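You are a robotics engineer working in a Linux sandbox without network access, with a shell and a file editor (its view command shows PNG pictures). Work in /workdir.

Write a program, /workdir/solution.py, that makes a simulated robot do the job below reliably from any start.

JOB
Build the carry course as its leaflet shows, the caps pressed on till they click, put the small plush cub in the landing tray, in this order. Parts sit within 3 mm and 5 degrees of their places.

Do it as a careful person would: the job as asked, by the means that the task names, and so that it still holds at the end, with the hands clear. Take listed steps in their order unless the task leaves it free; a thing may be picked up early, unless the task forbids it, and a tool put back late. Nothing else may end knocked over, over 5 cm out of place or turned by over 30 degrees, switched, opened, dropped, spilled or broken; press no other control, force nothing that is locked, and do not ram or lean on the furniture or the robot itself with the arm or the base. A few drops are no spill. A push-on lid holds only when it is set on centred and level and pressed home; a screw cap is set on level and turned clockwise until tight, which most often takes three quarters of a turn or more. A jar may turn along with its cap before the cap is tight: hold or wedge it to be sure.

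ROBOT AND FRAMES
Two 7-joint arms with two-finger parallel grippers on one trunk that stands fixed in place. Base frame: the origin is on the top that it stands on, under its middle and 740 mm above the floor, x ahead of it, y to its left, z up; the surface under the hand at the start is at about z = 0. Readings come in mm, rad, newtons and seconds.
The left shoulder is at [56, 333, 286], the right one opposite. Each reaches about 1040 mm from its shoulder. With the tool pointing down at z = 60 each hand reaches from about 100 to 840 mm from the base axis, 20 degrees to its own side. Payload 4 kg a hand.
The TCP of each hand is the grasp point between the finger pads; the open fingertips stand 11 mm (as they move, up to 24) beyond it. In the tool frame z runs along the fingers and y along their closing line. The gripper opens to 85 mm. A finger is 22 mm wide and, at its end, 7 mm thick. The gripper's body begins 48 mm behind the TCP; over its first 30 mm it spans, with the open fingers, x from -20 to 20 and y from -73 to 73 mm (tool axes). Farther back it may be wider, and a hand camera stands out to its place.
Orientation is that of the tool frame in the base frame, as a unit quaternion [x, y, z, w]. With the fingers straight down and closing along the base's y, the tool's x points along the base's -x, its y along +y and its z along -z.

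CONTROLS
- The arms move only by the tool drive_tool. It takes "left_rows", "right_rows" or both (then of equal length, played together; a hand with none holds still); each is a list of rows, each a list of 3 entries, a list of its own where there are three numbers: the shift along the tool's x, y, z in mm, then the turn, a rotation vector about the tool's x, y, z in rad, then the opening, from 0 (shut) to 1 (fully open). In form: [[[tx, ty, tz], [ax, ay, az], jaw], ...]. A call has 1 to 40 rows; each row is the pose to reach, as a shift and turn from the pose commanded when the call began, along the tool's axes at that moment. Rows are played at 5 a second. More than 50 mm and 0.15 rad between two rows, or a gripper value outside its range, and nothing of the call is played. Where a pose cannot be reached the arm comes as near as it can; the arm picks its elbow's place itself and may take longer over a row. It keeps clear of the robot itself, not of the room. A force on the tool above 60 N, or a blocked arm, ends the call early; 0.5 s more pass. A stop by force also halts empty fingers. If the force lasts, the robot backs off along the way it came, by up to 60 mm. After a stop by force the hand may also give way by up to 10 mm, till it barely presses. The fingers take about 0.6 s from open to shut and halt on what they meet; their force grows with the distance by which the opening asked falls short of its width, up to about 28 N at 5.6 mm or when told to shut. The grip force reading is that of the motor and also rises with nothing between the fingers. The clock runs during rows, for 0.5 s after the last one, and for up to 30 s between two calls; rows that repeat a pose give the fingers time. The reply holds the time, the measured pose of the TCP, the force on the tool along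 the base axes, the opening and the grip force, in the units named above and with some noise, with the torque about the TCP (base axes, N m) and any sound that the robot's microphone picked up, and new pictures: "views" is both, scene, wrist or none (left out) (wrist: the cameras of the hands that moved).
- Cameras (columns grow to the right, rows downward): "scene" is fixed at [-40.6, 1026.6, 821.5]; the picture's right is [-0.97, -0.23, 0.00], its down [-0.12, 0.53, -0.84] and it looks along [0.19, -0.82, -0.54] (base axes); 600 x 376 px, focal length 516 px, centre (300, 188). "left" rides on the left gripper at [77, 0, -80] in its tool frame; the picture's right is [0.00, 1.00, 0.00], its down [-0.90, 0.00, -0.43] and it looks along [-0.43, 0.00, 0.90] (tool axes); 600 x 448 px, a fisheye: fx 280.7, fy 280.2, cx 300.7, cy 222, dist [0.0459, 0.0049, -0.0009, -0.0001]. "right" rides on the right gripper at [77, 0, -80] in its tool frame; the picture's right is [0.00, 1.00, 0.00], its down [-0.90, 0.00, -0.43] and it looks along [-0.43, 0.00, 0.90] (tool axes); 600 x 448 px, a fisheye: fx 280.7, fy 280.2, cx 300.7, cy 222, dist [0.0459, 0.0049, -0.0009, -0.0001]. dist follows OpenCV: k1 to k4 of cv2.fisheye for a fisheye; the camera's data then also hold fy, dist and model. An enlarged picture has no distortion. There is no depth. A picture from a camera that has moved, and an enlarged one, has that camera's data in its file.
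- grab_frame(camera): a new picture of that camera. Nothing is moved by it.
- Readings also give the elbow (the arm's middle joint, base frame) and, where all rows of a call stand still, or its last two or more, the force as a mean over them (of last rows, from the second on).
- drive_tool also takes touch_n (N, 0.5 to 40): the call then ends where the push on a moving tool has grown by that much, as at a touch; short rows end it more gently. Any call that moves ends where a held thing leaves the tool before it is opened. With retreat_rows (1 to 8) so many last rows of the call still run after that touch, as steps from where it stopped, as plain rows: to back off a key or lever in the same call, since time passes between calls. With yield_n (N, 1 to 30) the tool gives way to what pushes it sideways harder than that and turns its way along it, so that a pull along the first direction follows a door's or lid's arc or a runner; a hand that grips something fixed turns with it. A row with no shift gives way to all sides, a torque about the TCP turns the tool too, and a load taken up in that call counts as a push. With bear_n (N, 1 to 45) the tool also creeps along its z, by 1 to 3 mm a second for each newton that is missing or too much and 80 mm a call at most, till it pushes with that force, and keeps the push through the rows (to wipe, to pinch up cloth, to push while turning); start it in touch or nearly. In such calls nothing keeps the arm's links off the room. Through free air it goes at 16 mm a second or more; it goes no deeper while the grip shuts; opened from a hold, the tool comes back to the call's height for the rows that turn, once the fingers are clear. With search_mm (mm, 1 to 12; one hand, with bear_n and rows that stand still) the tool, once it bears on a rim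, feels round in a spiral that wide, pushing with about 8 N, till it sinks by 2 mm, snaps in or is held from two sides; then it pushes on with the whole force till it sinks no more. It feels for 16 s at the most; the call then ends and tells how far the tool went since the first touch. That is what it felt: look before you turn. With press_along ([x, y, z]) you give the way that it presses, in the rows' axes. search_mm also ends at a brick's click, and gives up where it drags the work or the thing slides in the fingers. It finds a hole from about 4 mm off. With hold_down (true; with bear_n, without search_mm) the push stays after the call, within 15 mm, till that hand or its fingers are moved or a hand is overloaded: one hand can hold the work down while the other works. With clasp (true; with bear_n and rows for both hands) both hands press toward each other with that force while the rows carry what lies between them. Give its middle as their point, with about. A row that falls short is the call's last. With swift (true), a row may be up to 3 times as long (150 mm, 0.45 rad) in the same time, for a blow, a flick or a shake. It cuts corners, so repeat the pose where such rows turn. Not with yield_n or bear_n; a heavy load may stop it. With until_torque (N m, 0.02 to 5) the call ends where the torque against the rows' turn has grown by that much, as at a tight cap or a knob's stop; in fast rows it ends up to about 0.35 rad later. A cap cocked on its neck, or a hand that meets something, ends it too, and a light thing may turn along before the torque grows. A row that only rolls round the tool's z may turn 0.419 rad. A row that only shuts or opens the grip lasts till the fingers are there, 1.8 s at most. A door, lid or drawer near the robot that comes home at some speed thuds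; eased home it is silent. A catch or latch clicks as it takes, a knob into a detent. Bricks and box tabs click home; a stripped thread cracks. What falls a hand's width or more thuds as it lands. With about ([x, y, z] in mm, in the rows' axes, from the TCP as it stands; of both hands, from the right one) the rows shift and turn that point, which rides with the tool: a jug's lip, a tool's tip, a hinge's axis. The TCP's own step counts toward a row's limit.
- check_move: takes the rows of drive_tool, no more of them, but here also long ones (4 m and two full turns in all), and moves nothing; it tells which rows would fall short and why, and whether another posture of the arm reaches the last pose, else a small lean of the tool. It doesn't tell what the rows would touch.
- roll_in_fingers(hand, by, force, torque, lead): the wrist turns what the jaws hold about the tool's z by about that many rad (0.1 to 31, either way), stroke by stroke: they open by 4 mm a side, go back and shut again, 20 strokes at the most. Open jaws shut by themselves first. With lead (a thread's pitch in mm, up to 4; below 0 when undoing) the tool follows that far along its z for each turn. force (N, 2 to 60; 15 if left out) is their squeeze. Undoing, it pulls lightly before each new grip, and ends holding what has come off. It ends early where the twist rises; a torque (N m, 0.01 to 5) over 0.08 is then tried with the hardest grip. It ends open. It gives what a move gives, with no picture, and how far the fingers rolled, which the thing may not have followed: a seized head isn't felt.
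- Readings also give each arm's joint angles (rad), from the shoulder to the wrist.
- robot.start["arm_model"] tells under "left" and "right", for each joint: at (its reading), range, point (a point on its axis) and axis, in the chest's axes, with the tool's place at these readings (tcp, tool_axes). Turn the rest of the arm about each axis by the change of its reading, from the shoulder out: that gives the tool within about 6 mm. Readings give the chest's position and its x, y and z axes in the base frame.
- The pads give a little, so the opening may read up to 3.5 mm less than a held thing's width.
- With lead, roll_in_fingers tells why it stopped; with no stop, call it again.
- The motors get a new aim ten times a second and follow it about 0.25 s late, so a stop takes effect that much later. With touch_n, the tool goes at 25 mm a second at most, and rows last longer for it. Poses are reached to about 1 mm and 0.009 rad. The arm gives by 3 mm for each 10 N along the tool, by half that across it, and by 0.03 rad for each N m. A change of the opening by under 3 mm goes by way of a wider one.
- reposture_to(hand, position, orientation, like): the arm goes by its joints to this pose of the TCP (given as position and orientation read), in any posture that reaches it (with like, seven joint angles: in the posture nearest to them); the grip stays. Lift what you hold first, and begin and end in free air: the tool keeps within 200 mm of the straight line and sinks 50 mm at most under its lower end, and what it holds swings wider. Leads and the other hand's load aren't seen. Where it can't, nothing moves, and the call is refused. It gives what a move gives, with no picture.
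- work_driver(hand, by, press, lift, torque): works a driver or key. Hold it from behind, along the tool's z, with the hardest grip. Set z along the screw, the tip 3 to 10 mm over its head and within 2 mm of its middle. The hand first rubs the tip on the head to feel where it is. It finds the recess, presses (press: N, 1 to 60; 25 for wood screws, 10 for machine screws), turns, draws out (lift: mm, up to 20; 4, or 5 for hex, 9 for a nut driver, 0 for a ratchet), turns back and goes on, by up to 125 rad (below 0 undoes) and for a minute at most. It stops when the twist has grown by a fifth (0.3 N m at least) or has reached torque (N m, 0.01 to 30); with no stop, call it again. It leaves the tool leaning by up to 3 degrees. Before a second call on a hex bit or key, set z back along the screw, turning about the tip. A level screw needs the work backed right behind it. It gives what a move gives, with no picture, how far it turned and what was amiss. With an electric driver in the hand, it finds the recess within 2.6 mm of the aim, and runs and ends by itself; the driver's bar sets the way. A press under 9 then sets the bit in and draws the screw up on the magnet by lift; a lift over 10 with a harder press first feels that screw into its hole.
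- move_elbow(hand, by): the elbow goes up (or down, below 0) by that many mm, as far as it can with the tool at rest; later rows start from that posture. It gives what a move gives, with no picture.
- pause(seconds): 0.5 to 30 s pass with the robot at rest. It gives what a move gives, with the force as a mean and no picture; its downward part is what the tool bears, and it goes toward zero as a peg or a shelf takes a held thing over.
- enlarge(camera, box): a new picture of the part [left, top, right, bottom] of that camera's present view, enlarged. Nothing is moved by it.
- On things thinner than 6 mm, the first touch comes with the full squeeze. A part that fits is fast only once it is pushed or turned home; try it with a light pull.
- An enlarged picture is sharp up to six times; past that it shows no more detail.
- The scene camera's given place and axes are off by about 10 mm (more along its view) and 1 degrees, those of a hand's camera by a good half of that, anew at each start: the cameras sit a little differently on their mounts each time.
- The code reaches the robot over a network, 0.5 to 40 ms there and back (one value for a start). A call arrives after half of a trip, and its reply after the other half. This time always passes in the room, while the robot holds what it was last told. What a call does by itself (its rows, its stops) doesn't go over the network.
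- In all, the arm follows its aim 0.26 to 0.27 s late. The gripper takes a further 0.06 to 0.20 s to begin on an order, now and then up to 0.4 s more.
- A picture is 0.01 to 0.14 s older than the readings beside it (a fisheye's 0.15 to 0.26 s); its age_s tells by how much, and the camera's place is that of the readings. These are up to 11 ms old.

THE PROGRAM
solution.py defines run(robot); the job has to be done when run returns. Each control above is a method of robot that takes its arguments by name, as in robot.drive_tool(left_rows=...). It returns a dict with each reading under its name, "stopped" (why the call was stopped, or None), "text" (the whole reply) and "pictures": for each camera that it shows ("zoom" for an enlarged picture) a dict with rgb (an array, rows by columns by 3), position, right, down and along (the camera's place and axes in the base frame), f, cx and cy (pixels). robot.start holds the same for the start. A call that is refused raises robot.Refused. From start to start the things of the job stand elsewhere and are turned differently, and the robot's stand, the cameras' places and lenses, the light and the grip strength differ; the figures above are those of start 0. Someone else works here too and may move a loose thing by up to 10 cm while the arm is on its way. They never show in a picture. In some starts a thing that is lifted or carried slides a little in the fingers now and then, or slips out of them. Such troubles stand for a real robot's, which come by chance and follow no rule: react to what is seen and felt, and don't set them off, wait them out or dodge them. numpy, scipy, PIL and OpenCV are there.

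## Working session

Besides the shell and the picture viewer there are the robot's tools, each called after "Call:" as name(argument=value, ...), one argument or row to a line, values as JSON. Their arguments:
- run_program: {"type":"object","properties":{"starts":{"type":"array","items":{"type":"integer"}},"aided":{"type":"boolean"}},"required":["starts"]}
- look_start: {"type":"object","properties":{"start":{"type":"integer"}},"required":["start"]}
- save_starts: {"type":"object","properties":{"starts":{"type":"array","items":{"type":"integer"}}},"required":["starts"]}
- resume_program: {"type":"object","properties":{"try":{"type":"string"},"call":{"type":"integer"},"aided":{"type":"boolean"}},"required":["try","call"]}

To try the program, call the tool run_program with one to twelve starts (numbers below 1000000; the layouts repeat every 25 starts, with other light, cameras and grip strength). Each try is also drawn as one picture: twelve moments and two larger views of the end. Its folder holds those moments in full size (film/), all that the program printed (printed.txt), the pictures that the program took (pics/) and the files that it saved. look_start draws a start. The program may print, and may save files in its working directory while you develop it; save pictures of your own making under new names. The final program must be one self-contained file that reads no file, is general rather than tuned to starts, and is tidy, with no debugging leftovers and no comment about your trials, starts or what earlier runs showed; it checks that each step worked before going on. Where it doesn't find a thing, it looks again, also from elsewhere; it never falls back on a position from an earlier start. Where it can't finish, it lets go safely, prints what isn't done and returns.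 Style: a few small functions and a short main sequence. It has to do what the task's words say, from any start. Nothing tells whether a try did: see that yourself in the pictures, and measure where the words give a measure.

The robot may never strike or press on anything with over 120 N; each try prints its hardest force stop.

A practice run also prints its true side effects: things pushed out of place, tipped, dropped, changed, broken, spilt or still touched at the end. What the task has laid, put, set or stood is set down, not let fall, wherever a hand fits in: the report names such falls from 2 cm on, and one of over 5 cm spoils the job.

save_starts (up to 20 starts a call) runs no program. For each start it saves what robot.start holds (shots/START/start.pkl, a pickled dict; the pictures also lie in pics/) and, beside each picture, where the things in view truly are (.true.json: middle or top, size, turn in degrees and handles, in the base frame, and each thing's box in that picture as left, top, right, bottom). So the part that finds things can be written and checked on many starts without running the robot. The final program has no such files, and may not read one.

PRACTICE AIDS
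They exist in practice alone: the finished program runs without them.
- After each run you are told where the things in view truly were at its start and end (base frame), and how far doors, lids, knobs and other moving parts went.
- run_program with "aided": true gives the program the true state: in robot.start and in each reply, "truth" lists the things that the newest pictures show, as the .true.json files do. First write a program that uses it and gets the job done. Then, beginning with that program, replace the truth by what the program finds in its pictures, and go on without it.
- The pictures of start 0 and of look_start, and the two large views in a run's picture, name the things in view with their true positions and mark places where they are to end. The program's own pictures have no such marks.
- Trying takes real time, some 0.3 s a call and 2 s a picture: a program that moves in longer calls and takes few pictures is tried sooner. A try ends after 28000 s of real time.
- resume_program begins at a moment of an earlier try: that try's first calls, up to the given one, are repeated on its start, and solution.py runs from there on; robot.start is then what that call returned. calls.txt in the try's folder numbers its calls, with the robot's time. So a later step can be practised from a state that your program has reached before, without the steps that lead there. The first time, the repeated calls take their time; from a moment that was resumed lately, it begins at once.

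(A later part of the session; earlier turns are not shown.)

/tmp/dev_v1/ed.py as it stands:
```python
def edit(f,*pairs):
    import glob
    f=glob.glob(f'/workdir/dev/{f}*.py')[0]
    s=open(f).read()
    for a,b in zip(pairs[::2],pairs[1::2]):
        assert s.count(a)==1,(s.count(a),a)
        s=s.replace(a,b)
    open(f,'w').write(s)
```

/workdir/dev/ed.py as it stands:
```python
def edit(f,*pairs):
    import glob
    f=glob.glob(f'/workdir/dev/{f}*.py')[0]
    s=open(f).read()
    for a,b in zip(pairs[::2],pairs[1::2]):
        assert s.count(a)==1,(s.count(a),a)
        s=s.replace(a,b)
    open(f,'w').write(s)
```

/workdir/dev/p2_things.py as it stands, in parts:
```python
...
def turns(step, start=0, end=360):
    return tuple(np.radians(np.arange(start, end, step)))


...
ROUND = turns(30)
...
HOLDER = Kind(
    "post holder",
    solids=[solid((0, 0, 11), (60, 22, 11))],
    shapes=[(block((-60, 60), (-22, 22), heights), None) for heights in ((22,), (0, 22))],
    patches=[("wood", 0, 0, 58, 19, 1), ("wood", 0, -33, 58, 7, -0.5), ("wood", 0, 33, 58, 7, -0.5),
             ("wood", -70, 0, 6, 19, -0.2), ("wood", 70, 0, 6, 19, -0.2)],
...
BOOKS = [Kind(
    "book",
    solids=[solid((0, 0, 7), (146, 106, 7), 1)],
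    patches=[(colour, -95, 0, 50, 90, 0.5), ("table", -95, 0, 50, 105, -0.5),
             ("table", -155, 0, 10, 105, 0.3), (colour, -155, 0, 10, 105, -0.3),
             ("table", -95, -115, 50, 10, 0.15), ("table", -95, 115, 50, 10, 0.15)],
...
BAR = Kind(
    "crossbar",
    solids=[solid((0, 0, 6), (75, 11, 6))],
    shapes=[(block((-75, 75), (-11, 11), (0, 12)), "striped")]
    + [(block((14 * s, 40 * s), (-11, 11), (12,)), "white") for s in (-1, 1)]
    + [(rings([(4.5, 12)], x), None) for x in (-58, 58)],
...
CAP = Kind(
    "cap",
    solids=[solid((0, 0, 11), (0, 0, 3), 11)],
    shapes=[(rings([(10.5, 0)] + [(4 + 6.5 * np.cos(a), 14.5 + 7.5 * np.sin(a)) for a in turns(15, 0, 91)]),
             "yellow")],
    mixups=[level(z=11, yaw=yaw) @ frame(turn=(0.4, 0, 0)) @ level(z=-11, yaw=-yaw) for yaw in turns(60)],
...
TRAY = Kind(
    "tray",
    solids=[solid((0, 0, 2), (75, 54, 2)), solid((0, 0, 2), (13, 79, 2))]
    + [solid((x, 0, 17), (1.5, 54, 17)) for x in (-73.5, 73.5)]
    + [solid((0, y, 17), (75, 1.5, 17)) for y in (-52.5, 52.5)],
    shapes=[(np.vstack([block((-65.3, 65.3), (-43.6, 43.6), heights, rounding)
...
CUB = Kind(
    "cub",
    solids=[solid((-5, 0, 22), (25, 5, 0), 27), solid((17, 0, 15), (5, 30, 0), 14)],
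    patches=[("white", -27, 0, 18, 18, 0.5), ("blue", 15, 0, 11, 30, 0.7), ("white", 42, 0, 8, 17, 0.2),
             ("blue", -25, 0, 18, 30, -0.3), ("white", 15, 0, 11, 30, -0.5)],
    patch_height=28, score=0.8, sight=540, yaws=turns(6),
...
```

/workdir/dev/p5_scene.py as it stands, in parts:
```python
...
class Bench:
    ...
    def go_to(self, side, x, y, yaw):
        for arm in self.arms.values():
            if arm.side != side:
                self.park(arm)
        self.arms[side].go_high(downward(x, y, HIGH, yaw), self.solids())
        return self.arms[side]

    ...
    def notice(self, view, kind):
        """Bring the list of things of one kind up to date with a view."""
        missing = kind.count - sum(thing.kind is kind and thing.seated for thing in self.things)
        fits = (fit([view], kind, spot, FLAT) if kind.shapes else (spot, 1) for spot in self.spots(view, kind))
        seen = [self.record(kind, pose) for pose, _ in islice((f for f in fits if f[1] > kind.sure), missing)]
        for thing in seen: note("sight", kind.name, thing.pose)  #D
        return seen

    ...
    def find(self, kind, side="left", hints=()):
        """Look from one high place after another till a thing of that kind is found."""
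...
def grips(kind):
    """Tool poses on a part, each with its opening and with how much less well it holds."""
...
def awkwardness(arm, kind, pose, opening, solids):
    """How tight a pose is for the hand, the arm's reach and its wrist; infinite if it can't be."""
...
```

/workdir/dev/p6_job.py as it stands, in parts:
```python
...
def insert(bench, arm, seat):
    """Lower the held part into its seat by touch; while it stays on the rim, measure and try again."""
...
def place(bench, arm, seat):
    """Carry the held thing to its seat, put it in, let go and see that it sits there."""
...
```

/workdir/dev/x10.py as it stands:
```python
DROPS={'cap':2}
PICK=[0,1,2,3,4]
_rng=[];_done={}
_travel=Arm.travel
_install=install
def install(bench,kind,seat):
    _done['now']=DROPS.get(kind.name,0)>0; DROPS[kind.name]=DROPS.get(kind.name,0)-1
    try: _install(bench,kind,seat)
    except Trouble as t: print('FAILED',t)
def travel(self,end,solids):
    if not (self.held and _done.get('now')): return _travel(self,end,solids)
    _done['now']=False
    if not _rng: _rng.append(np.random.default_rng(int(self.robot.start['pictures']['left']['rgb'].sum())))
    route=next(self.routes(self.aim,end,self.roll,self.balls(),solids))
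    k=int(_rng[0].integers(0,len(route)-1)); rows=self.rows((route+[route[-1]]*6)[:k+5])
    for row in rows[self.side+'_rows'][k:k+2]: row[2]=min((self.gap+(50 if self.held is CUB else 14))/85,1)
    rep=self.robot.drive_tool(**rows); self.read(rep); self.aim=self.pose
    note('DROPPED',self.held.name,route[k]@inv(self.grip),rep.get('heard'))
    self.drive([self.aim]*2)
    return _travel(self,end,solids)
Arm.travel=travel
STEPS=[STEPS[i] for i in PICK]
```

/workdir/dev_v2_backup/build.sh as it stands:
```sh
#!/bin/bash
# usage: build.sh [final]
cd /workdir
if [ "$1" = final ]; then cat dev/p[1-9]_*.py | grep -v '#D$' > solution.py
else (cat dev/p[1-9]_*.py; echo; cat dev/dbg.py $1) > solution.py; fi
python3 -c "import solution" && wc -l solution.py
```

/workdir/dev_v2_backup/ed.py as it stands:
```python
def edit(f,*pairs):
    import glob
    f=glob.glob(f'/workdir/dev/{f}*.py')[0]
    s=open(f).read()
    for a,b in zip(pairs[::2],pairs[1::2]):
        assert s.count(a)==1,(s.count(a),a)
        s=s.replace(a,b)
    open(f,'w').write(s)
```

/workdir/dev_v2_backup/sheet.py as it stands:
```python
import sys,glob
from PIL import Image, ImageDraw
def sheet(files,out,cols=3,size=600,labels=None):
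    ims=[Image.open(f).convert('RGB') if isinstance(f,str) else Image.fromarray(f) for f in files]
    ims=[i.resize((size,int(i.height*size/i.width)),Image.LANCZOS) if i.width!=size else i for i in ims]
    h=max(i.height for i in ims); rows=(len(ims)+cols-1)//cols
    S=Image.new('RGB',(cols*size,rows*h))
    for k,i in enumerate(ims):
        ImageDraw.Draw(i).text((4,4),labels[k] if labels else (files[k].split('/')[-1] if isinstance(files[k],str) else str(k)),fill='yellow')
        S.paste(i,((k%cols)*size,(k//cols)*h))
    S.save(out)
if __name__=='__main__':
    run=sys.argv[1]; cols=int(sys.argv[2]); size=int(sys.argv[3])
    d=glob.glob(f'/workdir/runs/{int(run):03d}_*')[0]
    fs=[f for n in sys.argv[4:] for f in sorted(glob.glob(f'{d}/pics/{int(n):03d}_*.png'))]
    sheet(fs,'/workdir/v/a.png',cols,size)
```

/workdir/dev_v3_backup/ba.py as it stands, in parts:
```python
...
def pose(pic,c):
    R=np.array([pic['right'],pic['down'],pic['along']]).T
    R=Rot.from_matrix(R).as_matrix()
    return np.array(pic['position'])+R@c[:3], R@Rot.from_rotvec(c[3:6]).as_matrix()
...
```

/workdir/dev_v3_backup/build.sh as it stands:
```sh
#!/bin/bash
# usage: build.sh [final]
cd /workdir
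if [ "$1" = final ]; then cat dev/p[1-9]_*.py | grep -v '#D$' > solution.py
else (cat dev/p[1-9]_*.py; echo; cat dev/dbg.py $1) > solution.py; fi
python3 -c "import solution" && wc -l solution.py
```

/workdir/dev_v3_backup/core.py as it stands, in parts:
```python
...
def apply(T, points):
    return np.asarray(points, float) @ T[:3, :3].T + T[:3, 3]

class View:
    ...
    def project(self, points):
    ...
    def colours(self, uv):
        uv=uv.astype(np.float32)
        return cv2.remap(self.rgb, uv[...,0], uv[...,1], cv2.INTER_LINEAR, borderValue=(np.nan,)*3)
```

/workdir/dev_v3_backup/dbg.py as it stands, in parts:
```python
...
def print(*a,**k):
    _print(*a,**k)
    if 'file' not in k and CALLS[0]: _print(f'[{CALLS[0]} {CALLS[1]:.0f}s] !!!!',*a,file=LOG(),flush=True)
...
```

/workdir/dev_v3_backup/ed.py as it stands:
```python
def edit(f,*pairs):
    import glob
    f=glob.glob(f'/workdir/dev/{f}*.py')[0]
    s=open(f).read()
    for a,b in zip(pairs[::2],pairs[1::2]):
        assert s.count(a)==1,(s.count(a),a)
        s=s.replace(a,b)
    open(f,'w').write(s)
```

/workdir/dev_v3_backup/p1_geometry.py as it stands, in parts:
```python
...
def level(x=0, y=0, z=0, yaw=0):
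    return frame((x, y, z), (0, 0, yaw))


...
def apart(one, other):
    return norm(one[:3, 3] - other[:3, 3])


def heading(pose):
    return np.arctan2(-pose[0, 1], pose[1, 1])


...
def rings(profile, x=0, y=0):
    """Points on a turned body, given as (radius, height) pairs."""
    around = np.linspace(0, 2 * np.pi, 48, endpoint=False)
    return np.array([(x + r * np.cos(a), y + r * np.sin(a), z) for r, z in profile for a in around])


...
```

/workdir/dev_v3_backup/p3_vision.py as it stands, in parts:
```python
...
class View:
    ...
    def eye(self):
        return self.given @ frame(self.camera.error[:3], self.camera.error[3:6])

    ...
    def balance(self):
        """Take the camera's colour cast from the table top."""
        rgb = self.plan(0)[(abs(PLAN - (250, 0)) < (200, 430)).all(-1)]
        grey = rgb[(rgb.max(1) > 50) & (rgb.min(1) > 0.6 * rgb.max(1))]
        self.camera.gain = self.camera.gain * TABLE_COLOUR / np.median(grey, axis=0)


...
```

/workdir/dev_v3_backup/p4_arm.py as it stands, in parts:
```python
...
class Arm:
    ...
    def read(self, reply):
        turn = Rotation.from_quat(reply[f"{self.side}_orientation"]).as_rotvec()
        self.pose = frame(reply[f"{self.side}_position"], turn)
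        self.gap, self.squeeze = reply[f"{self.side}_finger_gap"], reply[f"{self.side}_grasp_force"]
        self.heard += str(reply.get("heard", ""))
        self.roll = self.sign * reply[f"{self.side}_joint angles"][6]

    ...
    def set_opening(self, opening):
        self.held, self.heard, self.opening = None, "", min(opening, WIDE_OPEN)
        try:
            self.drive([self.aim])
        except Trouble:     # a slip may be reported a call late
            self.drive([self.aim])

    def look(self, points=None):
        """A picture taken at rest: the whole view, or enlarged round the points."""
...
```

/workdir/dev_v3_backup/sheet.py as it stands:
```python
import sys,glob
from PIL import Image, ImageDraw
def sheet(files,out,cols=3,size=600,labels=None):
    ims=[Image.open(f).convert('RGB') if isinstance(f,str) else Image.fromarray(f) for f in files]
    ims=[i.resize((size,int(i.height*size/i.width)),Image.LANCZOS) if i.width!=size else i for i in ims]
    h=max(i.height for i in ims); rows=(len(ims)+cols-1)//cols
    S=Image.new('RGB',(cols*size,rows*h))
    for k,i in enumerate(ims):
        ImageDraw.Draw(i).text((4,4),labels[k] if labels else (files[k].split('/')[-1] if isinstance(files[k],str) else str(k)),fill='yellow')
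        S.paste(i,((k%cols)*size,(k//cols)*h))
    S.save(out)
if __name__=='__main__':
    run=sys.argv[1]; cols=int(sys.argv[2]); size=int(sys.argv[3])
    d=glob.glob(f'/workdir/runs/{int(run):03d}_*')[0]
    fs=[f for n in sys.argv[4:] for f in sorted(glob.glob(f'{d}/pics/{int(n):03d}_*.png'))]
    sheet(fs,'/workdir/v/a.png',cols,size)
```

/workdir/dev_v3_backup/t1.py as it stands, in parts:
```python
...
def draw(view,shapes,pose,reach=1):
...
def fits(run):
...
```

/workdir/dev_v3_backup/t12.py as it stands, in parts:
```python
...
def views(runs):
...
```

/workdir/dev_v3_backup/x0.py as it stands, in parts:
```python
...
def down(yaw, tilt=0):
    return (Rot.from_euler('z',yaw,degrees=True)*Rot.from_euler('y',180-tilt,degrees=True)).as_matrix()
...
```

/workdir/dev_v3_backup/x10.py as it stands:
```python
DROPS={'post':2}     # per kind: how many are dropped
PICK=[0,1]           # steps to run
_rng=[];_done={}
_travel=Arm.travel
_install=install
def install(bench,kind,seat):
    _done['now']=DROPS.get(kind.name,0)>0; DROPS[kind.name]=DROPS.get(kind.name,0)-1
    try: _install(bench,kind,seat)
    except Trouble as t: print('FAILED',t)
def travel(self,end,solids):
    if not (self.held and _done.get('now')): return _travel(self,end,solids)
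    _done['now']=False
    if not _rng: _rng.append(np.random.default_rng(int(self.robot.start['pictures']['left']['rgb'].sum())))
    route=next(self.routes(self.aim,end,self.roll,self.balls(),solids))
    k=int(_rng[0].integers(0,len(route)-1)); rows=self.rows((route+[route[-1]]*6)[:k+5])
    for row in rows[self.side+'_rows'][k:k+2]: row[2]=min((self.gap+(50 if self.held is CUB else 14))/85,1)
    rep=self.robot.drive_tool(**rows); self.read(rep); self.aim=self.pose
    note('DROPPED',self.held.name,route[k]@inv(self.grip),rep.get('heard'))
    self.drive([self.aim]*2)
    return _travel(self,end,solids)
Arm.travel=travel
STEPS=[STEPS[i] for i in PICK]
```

```bash
cd /workdir; for s in 51 55 53 50; do echo == $s; grep -E "DROPPED|located cap|chosen|gripped|!!!!|shove|snap|thud" runs/024_start$s/log.txt | sed -n '/located cap/,$p' | cut -c1-130 | sed 's/drive.*gap/ gap/; s/row.*was a//' | head -50; done
```

```text
== 51
[181 249s] located cap (464.1,101.8,2.0 y0.0 t0.8) 0.96 (464.3,101.5,0.0 y-0.0 t0.0) 0.92
[182 249s] chosen left 7.33 (464.3,101.5,28.0 y120.0 t0.0) (378.2,0.2,161.0 y180.0 t0.0) 37
[193 264s] gripped (463.5,102.2,28.2 y119.9 t0.1) 20.9 19.5 -0.09
[195 270s]     gap 0.1  thud
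[195 270s] DROPPED cap (419.6,42.3,168.4 y33.4 t0.1) thud
[196 270s] !!!! the cap is not in the fingers; trying again
[215 292s] located cap (435.0,87.7,9.4 y-0.1 t88.9) 0.89 (435.0,88.0,10.5 y-0.2 t90.0) 0.84
[216 292s] chosen left 23.3 (470.2,-10.8,27.7 y90.0 t37.0) (460.6,-119.8,29.5 y180.0 t35.0) 27
[221 306s] chosen right 18.15 (445.0,87.9,28.5 y-0.2 t0.0) (471.0,0.9,28.5 y-89.8 t0.0) 27
[233 322s] gripped (445.1,87.3,29.6 y0.0 t0.2) 21.1 20.2 -0.55
[257 361s] located cap (328.8,364.5,1.8 y-0.0 t2.4) 0.9 (328.1,365.5,0.0 y-0.0 t0.0) 0.84
[258 361s] chosen left 7.62 (328.1,365.5,28.0 y150.0 t0.0) (378.2,0.2,161.0 y180.0 t0.0) 37
[269 377s] gripped (328.3,364.8,28.9 y150.0 t0.1) 20.5 19.6 -0.13
[277 389s]     gap 20.5 row 11 (left hand): the force on the too
[293 407s] located cap (471.3,12.8,10.8 y-90.2 t86.5) 1.0 (471.4,12.2,10.5 y-89.9 t90.0) 0.96
[294 407s] chosen left 24.0 (471.4,-9.7,27.7 y90.1 t37.0) (460.6,-119.8,29.5 y180.0 t35.0) 27
[306 425s] gripped (471.0,-10.1,27.3 y90.2 t37.1) 20.9 19.7 0.03
[311 433s] DROPPED cap (462.1,-56.4,72.9 y-52.4 t60.4) None
[326 456s] located cap (452.2,-125.4,10.2 y72.4 t89.5) 0.99 (452.2,-125.3,10.5 y72.3 t90.0) 0.97
[331 468s] chosen right 21.52 (457.3,-109.2,30.6 y-107.7 t23.0) (465.1,-372.1,25.6 y-119.8 t49.0) 27
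[342 480s] gripped (458.1,-108.9,31.0 y-107.9 t22.8) 20.6 20.2 0.25
[366 520s] located cap (472.2,-361.1,1.7 y-0.0 t2.6) 0.91 (471.8,-363.2,0.0 y-0.0 t0.0) 0.9
[371 532s] chosen right 7.15 (471.8,-363.2,28.0 y120.0 t0.0) (263.0,-0.7,161.0 y-179.8 t0.0) 37
[379 542s] !!!! the fingers met something on their way to the cap; trying again
[396 570s] located cap (472.5,-364.7,-1.4 y0.1 t4.4) 0.86 (471.8,-363.5,0.0 y-0.0 t0.0) 0.87
[396 570s] !!!! no hand can get at the cap; trying again
[406 584s] located cap (472.2,-365.6,-1.7 y-0.0 t2.7) 0.92 (471.5,-363.2,0.0 y-0.0 t0.0) 0.88
[411 596s] chosen right 7.15 (471.5,-363.2,28.0 y120.0 t0.0) (263.0,-0.7,161.0 y-179.8 t0.0) 37
[419 606s] !!!! the fingers met something on their way to the cap; trying again
[436 632s] located cap (472.3,-364.0,-0.3 y-0.0 t3.1) 0.88 (471.8,-363.1,0.0 y-0.0 t0.0) 0.88
[436 632s] !!!! no hand can get at the cap; trying again
[446 645s] located cap (472.0,-363.2,0.3 y0.0 t2.1) 0.94 (471.6,-363.6,0.0 y-0.0 t0.0) 0.94
[451 656s] chosen right 7.15 (471.6,-363.6,28.0 y120.0 t0.0) (263.0,-0.7,161.0 y-179.8 t0.0) 37
[459 666s] !!!! the fingers met something on their way to the cap; trying again
[476 692s] located cap (472.5,-364.8,-0.8 y-0.1 t4.6) 0.91 (471.5,-363.4,0.0 y-0.0 t0.0) 0.93
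[476 692s] !!!! no hand can get at the cap; trying again
[486 706s] located cap (472.2,-368.1,-4.0 y0.1 t3.8) 0.88 (471.1,-363.3,0.0 y-0.0 t0.0) 0.84
[491 717s] chosen right 7.15 (471.1,-363.3,28.0 y150.0 t0.0) (263.0,-0.7,161.0 y-179.8 t0.0) 37
[502 729s] gripped (472.4,-362.9,28.5 y149.8 t0.2) 21.0 19.7 -0.06
[510 741s]     gap 21.0 row 11 (right hand): the force on the too
[514 744s] !!!! The course is built and the cub lies in the tray.
== 55
[185 253s] located cap (82.2,182.0,0.9 y0.0 t0.4) 0.98 (81.5,182.0,0.0 y-0.0 t0.0) 0.96
[190 267s] chosen right 7.73 (81.5,182.0,28.0 y180.0 t0.0) (377.2,0.6,161.0 y-179.9 t0.0) 37
[201 280s] gripped (81.4,182.7,27.7 y179.8 t0.2) 20.9 38.5 -0.29
[203 287s]     gap 0.1  thud
[203 287s] DROPPED cap (356.1,26.8,164.2 y0.2 t0.0) thud
[204 288s] !!!! the cap is not in the fingers; trying again
[225 316s] located cap (361.5,87.4,26.6 y-78.9 t88.8) 0.99 (361.5,87.3,26.5 y-79.1 t90.0) 0.95
[225 316s] shove 3.83 (352.5,57.3,57.8 y-120.0 t17.2) (380.0,104.9,57.8 y-120.0 t17.2) False
[248 359s] located cap (371.1,121.2,24.4 y-50.4 t88.6) 0.97 (371.4,121.6,26.5 y-50.7 t90.0) 0.87
[248 359s] shove -1.56 (378.4,142.4,55.6 y-90.0 t0.0) (378.4,87.4,55.6 y-90.0 t0.0) False
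[279 418s] located cap (372.1,70.6,31.0 y-44.4 t78.3) 0.96 (371.8,69.9,29.0 y-44.5 t78.0) 0.89
[279 418s] shove 5.43 (374.0,41.8,58.3 y-105.0 t17.2) (388.2,94.9,58.3 y-105.0 t17.2) False
[312 480s] located cap (384.5,85.8,24.9 y-20.9 t86.7) 0.94 (384.6,86.1,26.5 y-21.2 t90.0) 0.86
[317 492s] chosen right 19.94 (118.3,119.8,27.7 y-0.1 t37.0) (137.0,175.2,29.5 y-29.9 t35.0) 27
[318 492s] chosen right 16.75 (394.0,82.5,44.5 y-21.2 t0.0) (129.9,120.0,28.5 y-179.9 t0.0) 27
[330 509s] gripped (394.4,83.7,46.0 y-20.8 t0.1) 20.8 39.2 0.0
[355 553s] located cap (139.2,120.4,12.7 y-178.5 t86.2) 0.94 (138.2,120.1,10.5 y-178.9 t90.0) 0.9
[360 564s] chosen right 20.03 (116.2,119.7,27.7 y1.1 t37.0) (137.0,175.2,29.5 y-29.9 t35.0) 27
[372 581s] gripped (115.9,121.2,27.4 y0.1 t37.1) 20.9 38.6 0.27
[396 619s] located cap (127.2,180.9,1.3 y-0.0 t0.6) 0.98 (126.4,180.8,0.0 y-0.0 t0.0) 0.99
[401 631s] chosen right 7.17 (126.4,180.8,28.0 y180.0 t0.0) (377.2,0.6,161.0 y-179.9 t0.0) 37
[412 645s] gripped (126.8,180.4,29.8 y179.9 t0.3) 20.6 39.0 0.92
[420 655s]     gap 20.6 row 11 (right hand): the force on the too
[444 693s] located cap (153.0,362.6,1.5 y0.0 t0.5) 1.0 (151.9,364.6,0.0 y-0.0 t0.0) 1.0
[449 704s] chosen left 11.61 (159.9,366.8,29.9 y-165.0 t36.0) (253.2,-2.5,162.9 y14.9 t36.0) 37
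[461 718s] gripped (161.7,364.1,29.5 y-165.2 t36.0) 20.8 38.9 0.92
[463 724s]     gap 0.1  thud
[463 724s] DROPPED cap (307.3,203.1,138.6 y-108.0 t0.1) thud
[464 725s] !!!! the cap is not in the fingers; trying again
[485 757s] located cap (108.7,115.4,10.0 y75.3 t85.3) 0.98 (109.0,115.7,10.5 y76.9 t90.0) 0.88
[490 772s] chosen left 21.21 (134.6,-9.7,27.7 y119.9 t37.0) (119.5,-120.2,29.5 y179.9 t35.0) 27
[499 792s] chosen left 22.82 (134.7,50.3,27.7 y119.9 t37.0) (119.5,-120.2,29.5 y179.9 t35.0) 27
[500 792s] chosen left 28.97 (140.2,59.8,27.7 y-0.1 t37.0) (133.9,-68.5,29.5 y119.9 t35.0) 27
[505 803s] chosen right 13.5 (111.2,125.5,28.5 y-103.1 t0.0) (128.0,60.0,28.5 y-179.9 t0.0) 37
[516 816s] gripped (111.5,126.9,28.5 y-104.0 t0.2) 20.7 38.6 -0.39
[540 856s] located cap (115.9,63.6,11.1 y2.0 t89.4) 0.99 (115.4,63.3,10.5 y1.9 t90.0) 0.97
[541 856s] chosen left 23.22 (137.3,64.1,27.7 y1.9 t37.0) (133.9,-68.5,29.5 y119.9 t35.0) 37
[553 875s] gripped (139.2,64.4,28.7 y1.1 t37.1) 21.1 38.9 0.53
[589 930s] located cap (132.0,-64.9,3.2 y-0.0 t0.3) 0.97 (133.2,-65.4,22.0 y-0.0 t0.0) 0.82
[590 930s] chosen right 19.28 (144.3,-71.8,28.7 y-30.0 t35.0) (135.4,71.2,29.6 y-119.9 t35.0) 27
[605 952s] gripped (144.4,-68.2,28.3 y-30.0 t34.9) 20.8 39.3 2.33
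[634 999s] located cap (124.1,53.3,10.7 y61.2 t89.7) 0.96 (123.9,53.2,10.5 y61.3 t90.0) 0.95
[639 1010s] chosen right 20.44 (134.5,72.5,27.7 y-118.7 t37.0) (137.0,175.2,29.5 y-29.9 t35.0) 37
[651 1025s] gripped (137.4,74.8,28.3 y-119.2 t37.1) 21.2 38.7 1.06
[676 1065s] located cap (128.4,180.4,2.6 y0.0 t1.8) 0.98 (126.8,180.4,0.0 y-0.0 t0.0) 0.98
[681 1076s] chosen right 7.03 (126.8,180.4,28.0 y180.0 t0.0) (261.2,0.3,161.0 y-179.9 t0.0) 37
[692 1090s] gripped (127.0,180.5,29.6 y180.0 t0.2) 21.0 39.3 0.35
[700 1100s]     gap 21.0 row 10 (right hand): the force on the to
[704 1104s] !!!! The course is built and the cub lies in the tray.
== 53
[187 258s] located cap (338.7,370.9,1.1 y-0.0 t2.4) 0.9 (338.1,371.7,0.0 y-0.0 t0.0) 0.88
[188 258s] chosen left 8.52 (338.1,371.7,28.0 y-150.0 t0.0) (277.9,-0.8,161.0 y179.9 t0.0) 37
[200 274s] gripped (336.1,373.1,28.6 y-150.0 t0.1) 20.5 38.1 -1.72
[202 281s]     gap 0.3  thud
[202 281s] DROPPED cap (277.9,-0.8,172.0 y-30.1 t0.0) thud
[203 282s] !!!! the cap is not in the fingers; trying again
[224 316s] located cap (400.0,107.1,10.5 y73.4 t89.3) 0.91 (400.1,107.2,10.5 y73.4 t90.0) 0.88
[224 316s] shove 11.57 (396.1,147.6,36.7 y-90.0 t17.2) (396.1,92.6,36.7 y-90.0 t17.2) False
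[251 372s] located cap (406.6,59.6,11.8 y77.0 t89.6) 0.99 (406.6,59.2,10.5 y77.5 t90.0) 0.97
[251 372s] shove 11.1 (401.8,99.9,32.3 y-90.0 t17.2) (401.8,44.9,32.3 y-90.0 t17.2) False
[281 432s] located cap (409.9,10.5,11.3 y90.6 t89.5) 0.98 (409.9,10.3,10.5 y90.6 t90.0) 0.92
[281 432s] shove -7.23 (410.7,52.0,41.8 y-105.0 t17.2) (396.4,-1.2,41.8 y-105.0 t17.2) False
[310 492s] located cap (412.0,-22.2,12.1 y95.4 t87.3) 0.99 (411.9,-22.6,10.5 y95.0 t90.0) 0.9
[310 492s] shove -10.11 (411.8,19.0,32.3 y-105.0 t17.2) (397.6,-34.1,32.3 y-105.0 t17.2) False
[339 552s] located cap (401.8,-70.1,12.0 y99.3 t87.2) 0.99 (401.7,-70.7,10.5 y98.9 t90.0) 0.95
[344 565s] chosen right 28.07 (399.1,-54.0,30.6 y-81.1 t23.0) (369.0,-134.0,25.6 y-90.0 t49.0) 27
[355 579s] gripped (397.9,-53.2,30.3 y-80.4 t22.9) 20.8 37.6 -0.12
[379 617s] located cap (374.4,-123.2,2.0 y-0.0 t0.6) 0.96 (374.0,-124.5,0.0 y-0.0 t0.0) 0.93
[380 617s] chosen left 6.79 (374.0,-124.5,28.0 y30.0 t0.0) (277.9,-0.8,161.0 y179.9 t0.0) 37
[392 634s] gripped (374.0,-123.0,29.2 y30.0 t0.2) 20.8 37.7 0.53
[407 654s]     gap 20.8 row 11 (left hand): the force on the tool 
[423 673s] located cap (45.3,110.2,1.7 y0.0 t0.7) 0.99 (43.8,109.9,0.0 y-0.0 t0.0) 0.99
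[428 685s] chosen right 7.57 (43.8,109.9,28.0 y-150.0 t0.0) (161.1,-0.0,161.0 y180.0 t0.0) 37
[439 699s] gripped (42.4,110.5,29.2 y-149.9 t0.1) 20.8 37.7 -0.33
[441 703s]     gap 0.0  thud
[441 703s] DROPPED cap (98.8,70.7,146.7 y-12.1 t0.1) thud
[442 704s] !!!! the cap is not in the fingers; trying again
[461 724s] located cap (90.0,78.5,1.7 y-0.0 t0.4) 0.91 (89.4,79.0,0.0 y-0.0 t0.0) 0.87
[464 732s] chosen right 10.07 (89.4,81.9,29.8 y-90.0 t12.0) (164.0,-0.0,162.8 y180.0 t12.0) 37
[476 749s] gripped (89.9,81.8,29.9 y-89.9 t12.1) 20.8 38.2 -0.11
[485 762s]     gap 20.8 row 10 (right hand): the force on the to
[489 766s] !!!! The course is built and the cub lies in the tray.
== 50
[186 274s] located cap (449.5,68.2,1.3 y0.0 t1.0) 0.92 (449.6,68.0,0.0 y-0.0 t0.0) 0.87
[187 274s] chosen left 9.45 (449.6,68.0,28.0 y-0.0 t0.0) (377.9,-0.4,161.0 y180.0 t0.0) 37
[199 295s] gripped (449.4,67.8,28.1 y-0.2 t0.4) 21.0 23.8 0.11
[201 305s]     gap 0.1  thud
[201 305s] DROPPED cap (377.9,-0.4,172.0 y180.0 t0.0) thud
[202 306s] !!!! the cap is not in the fingers; trying again
[223 334s] located cap (464.9,48.3,9.8 y23.2 t86.7) 0.96 (465.2,48.2,10.5 y24.0 t90.0) 0.79
[223 334s] shove 5.53 (482.8,25.5,41.8 y120.0 t17.2) (455.3,73.1,41.8 y120.0 t17.2) False
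[250 388s] located cap (457.8,68.7,14.1 y28.4 t78.1) 0.92 (457.8,68.5,13.0 y28.1 t78.0) 0.91
[250 388s] shove 1.09 (476.0,102.5,32.3 y-120.0 t17.2) (458.5,72.2,32.3 y-120.0 t17.2) False
[281 447s] located cap (297.2,323.7,0.1 y-0.0 t0.5) 0.96 (297.1,323.7,0.0 y-0.0 t0.0) 0.96
[282 447s] chosen left 8.52 (300.0,323.7,29.8 y180.0 t12.0) (380.8,-0.4,162.8 y180.0 t12.0) 37
[293 463s] gripped (299.8,323.0,29.9 y179.9 t12.1) 20.7 24.0 -0.12
[302 476s]     gap 20.7 row 11 (left hand): the force on the tool
[318 496s] located cap (444.8,40.9,7.7 y35.8 t87.7) 0.77 (444.3,42.5,10.5 y33.9 t90.0) 0.58
[318 496s] shove 6.09 (453.5,27.0,32.3 y90.0 t17.2) (453.5,62.0,32.3 y90.0 t17.2) False
[341 535s] located cap (432.6,76.2,11.8 y23.5 t89.8) 0.92 (432.6,75.9,10.5 y23.4 t90.0) 0.92
[342 535s] chosen left 20.79 (300.0,310.5,27.7 y90.0 t37.0) (308.3,364.4,29.5 y-150.0 t35.0) 37
[347 549s] chosen right 26.72 (441.8,79.9,28.5 y23.4 t0.0) (299.1,299.3,28.5 y90.1 t0.0) 27
[359 566s] gripped (440.9,81.3,29.0 y23.5 t0.3) 20.7 22.8 0.5
[364 574s] DROPPED cap (391.9,164.2,84.7 y49.7 t89.9) None
[385 604s] located cap (452.3,185.1,0.9 y-0.0 t0.9) 0.96 (452.4,184.9,0.0 y-0.0 t0.0) 0.95
[386 604s] chosen left 9.12 (452.4,184.9,28.0 y30.0 t0.0) (261.9,-0.4,161.0 y180.0 t0.0) 37
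[399 622s] gripped (453.8,184.2,28.2 y30.1 t0.1) 21.0 23.4 -1.11
[408 636s]     gap 21.0 row 10 (left hand): the force on the tool
[412 640s] !!!! The course is built and the cub lies in the tray.
```

```bash
cd /workdir; cat > /tmp/a.py <<'EOF'
exec(open('dev/t1.py').read())
import collections
rows=[];ims=[];lab=[]
for run in ('022_start27','022_start103','022_start113','023','024'):
  for e in fits(run):
    if e['kind']!='cap': continue
    p,s=e['out'][:2]
    if abs(p[2,2])<0.7 or s<0.3: continue
    v=e['views']()[0]
    z=22*(p[2,2]>0)
    c=v.colours(v.project(apply(p,rings([(1.5,z),(7,z)])).reshape(2,-1,3)))
    b=np.nan_to_num(c[...,0]); r=np.median(b[0])/(np.median(b[1])+1)
    rows.append((r,e['run'],e['call'],p[2,2]>0,s,e['pivot'] is not None))
    if (r<0.8 or p[2,2]<0) and len(ims)<24 and (not lab or lab[-1].split()[1]!=str(e['call'])) and not (e['run']=='023_start111' and e['call']>710):
        im=draw(v,CAP.shapes,p); u=v.project(p@(0,0,11,1))if False else v.project(apply(p,[(0,0,11)]))[0].astype(int); h=int(22*v.data['f']/apart(v.eye(),p))
        im=im[max(u[1]-h,0):u[1]+h,max(u[0]-h,0):u[0]+h]
        if im.size: ims.append(cv2.resize(im,(200,200))); lab.append(f"{e['run'][-3:]} {e['call']} {'up' if p[2,2]>0 else 'DOWN'} r{r:.2f} s{s:.2f}")
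print(np.histogram([r[0] for r in rows],bins=np.arange(0,1.6,.1))[0])
sheet(ims,'v/a.png',8,200,lab)
EOF
python3 /tmp/a.py
```

```text
[  4   1   5   4   5  11   2   2  10  39 154 109  10  11   2]
```

View /workdir/v/a.png

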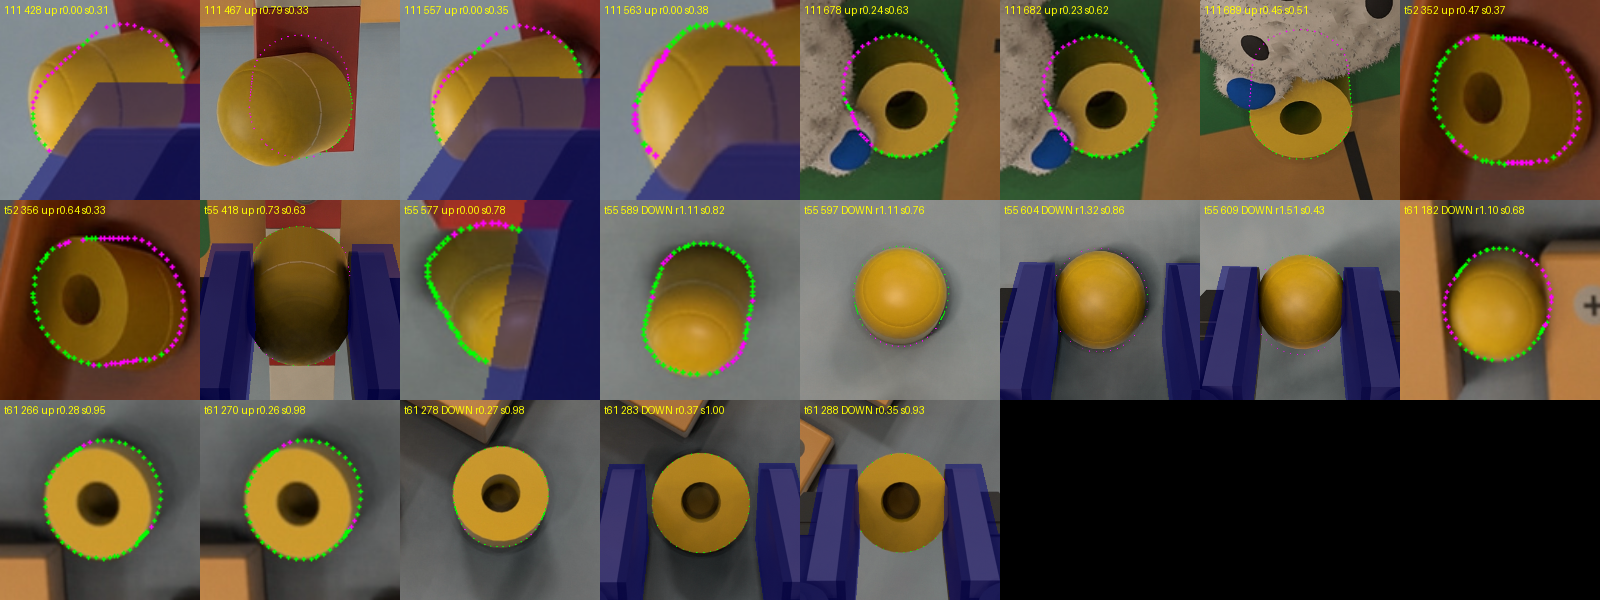

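```bash
cd /workdir; python3 - <<'EOF'
import sys; sys.path.insert(0,'/workdir/dev')
from ed import edit
edit('p3_','''def fit(views, kind,''','''def wrong_way_up(view, pose):
    """Whether the view belies the pose of a standing cap: its dark bore shows just when it is upside down."""
    circles = apply(pose, rings([(radius, 22 * (pose[2, 2] > 0)) for radius in (1.5, 7)])).reshape(2, -1, 3)
    middle, rim = np.median(view.colours(view.project(circles))[..., 0], axis=1)
    return abs(pose[2, 2]) > 0.7 and (0.6 * rim - middle) * pose[2, 2] > 0


def fit(views, kind,''',
'''    return pose, share


def best_fit''','''    return pose, share / 2 if kind is CAP and wrong_way_up(views[0], pose) else share


def best_fit''')
edit('p4_','''        self.heard = ""                     # since the fingers last moved
''','''        self.heard = ""                     # since the fingers last moved
        self.tried = []                     # the poses in which it went to grip something
''')
edit('p5_','''    picks = [(cost + awkwardness(arm, kind, thing.pose @ grip, opening, solids), grip, opening)
             for grip, opening, cost in grips(kind)]
''','''    picks = [(cost + 6 * arm.tries_at(thing.pose @ grip) + awkwardness(arm, kind, thing.pose @ grip, opening, solids),
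              grip, opening) for grip, opening, cost in grips(kind)]
''')
edit('p4_','''    def azimuth(self, pose):''','''    def tries_at(self, pose):
        """How often the fingers have already been sent to about that place."""
        return sum(apart(pose, old) < 12 and abs(pose[:3, 1] @ old[:3, 1]) > 0.9 for old in self.tried)

    def azimuth(self, pose):''')
edit('p6_','''    kind = thing.kind
    arm.set_opening(opening)
''','''    kind = thing.kind
    arm.tried.append(thing.pose @ grip)
    arm.set_opening(opening)
''',
'''    spots = np.array([level(x, y, 0, yaw) @ rest
                      for x, y, yaw in product((-190, -140, -80, -20, 40, 150), range(-360, 361, 60), turns(30))])
''','''    places = chain(product((-190, -140, -80, -20, 40), range(-360, 361, 60)), product([150], range(-180, 181, 60)))
    spots = np.array([level(x, y, 0, yaw) @ rest for (x, y), yaw in product(places, ROUND)])
''',
'''        holder = bench.find(HOLDER)
''','''        bench.find(TRAY, "right")       # for a view of what lies on that side
        holder = bench.find(HOLDER)
''',
'''    for _ in range(12):''','''    for _ in range(15):''')
EOF
grep -n "tried" dev/p*.py
```

```text
dev/p2_things.py:19:    yaws: tuple = (0,)      # the turns in which the patches are tried
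dev/p4_arm.py:16:        self.tried = []                     # the poses in which it went to grip something
dev/p4_arm.py:109:        return sum(apart(pose, old) < 12 and abs(pose[:3, 1] @ old[:3, 1]) > 0.9 for old in self.tried)
dev/p5_scene.py:11:    """The best fit from the guesses; while it is poor, it is tried again from poses round about."""
dev/p6_job.py:30:    arm.tried.append(thing.pose @ grip)
```

```bash
cd /workdir; python3 - <<'EOF'
import sys; sys.path.insert(0,'/workdir/dev')
from ed import edit
edit('p5_','''# High places to look from: side, x, y and heading. The first of each side is its usual one.
LOOKOUTS = [("left", 400, 150, np.pi), ("right", 400, -150, np.pi), ("right", 300, -430, np.pi),
            ("left", 250, 130, np.pi), ("left", 330, 450, np.pi), ("right", 200, 60, 2.5),
            ("left", 60, 640, -1.9), ("left", 480, 330, np.pi), ("right", 480, -330, np.pi)]
HIGH = 350
''','''# High places to look from: side, x, y and heading.
USUAL = {"left": ("left", 400, 150, np.pi), "right": ("right", 400, -150, np.pi)}
LOOKOUTS = [*USUAL.values(), ("right", 300, -430, np.pi), ("left", 250, 130, np.pi), ("left", 330, 450, np.pi),
            ("right", 200, 60, 2.5), ("left", 60, 640, -1.9), ("left", 480, 330, np.pi), ("right", 480, -330, np.pi)]
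HIGH = 350
LYING_ABOUT = (*BOOKS, BAR, CAP, TRAY, CUB)
''',
'''        self.go_to(*next(lookout for lookout in LOOKOUTS if lookout[0] == arm.side))
''','''        self.go_to(*USUAL[arm.side])
''',
'''    def search(self, arm,''','''    def survey(self, lookout, kinds):
        """Look at the table from a high place, and note where the things of those kinds are."""
        arm = self.go_to(*lookout)
        view = arm.look()
        view.balance()
        for kind in kinds:
            self.notice(view, kind)
        return arm, view

    def search(self, arm,''',
'''        first = next(lookout for lookout in LOOKOUTS if lookout[0] == side)
        if hints:
            first = min(LOOKOUTS, key=lambda lookout: norm(hints[0][:2, 3] - lookout[1:3]))
''','''        first = min(LOOKOUTS, key=lambda lookout: norm(hints[0][:2, 3] - lookout[1:3])) if hints else USUAL[side]
''',
'''            arm = self.go_to(*lookout)
            view = arm.look()
            view.balance()
            for other in (*BOOKS, BAR, CAP, TRAY, CUB) if kind.holds else ():
                self.notice(view, other)
            thing = self.search(arm, view, kind, hints)
''','''            thing = self.search(*self.survey(lookout, LYING_ABOUT if kind.holds else ()), kind, hints)
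''')
edit('p6_','''        bench.find(TRAY, "right")       # for a view of what lies on that side
''','''            bench.survey(USUAL[arm.side], LYING_ABOUT)
''')
EOF
sed -i "s/^DROPS=.*/DROPS={'crossbar':2,'tray':2,'cub':2}/; s/^PICK=.*/PICK=[0,1,2,5,6]/" dev/x10.py
python3 - <<'EOF'
s=open('/workdir/dev/x10.py').read()
s=s.replace("_done['now']=DROPS.get(kind.name,0)>0; DROPS[kind.name]=DROPS.get(kind.name,0)-1","_done['now']=DROPS.get(kind.name,0); DROPS[kind.name]=0")
s=s.replace("    _done['now']=False\n","    _done['now']-=1\n")
open('/workdir/dev/x10.py','w').write(s)
EOF
dev/build.sh dev/x10.py
```

```text
1329 solution.py
```

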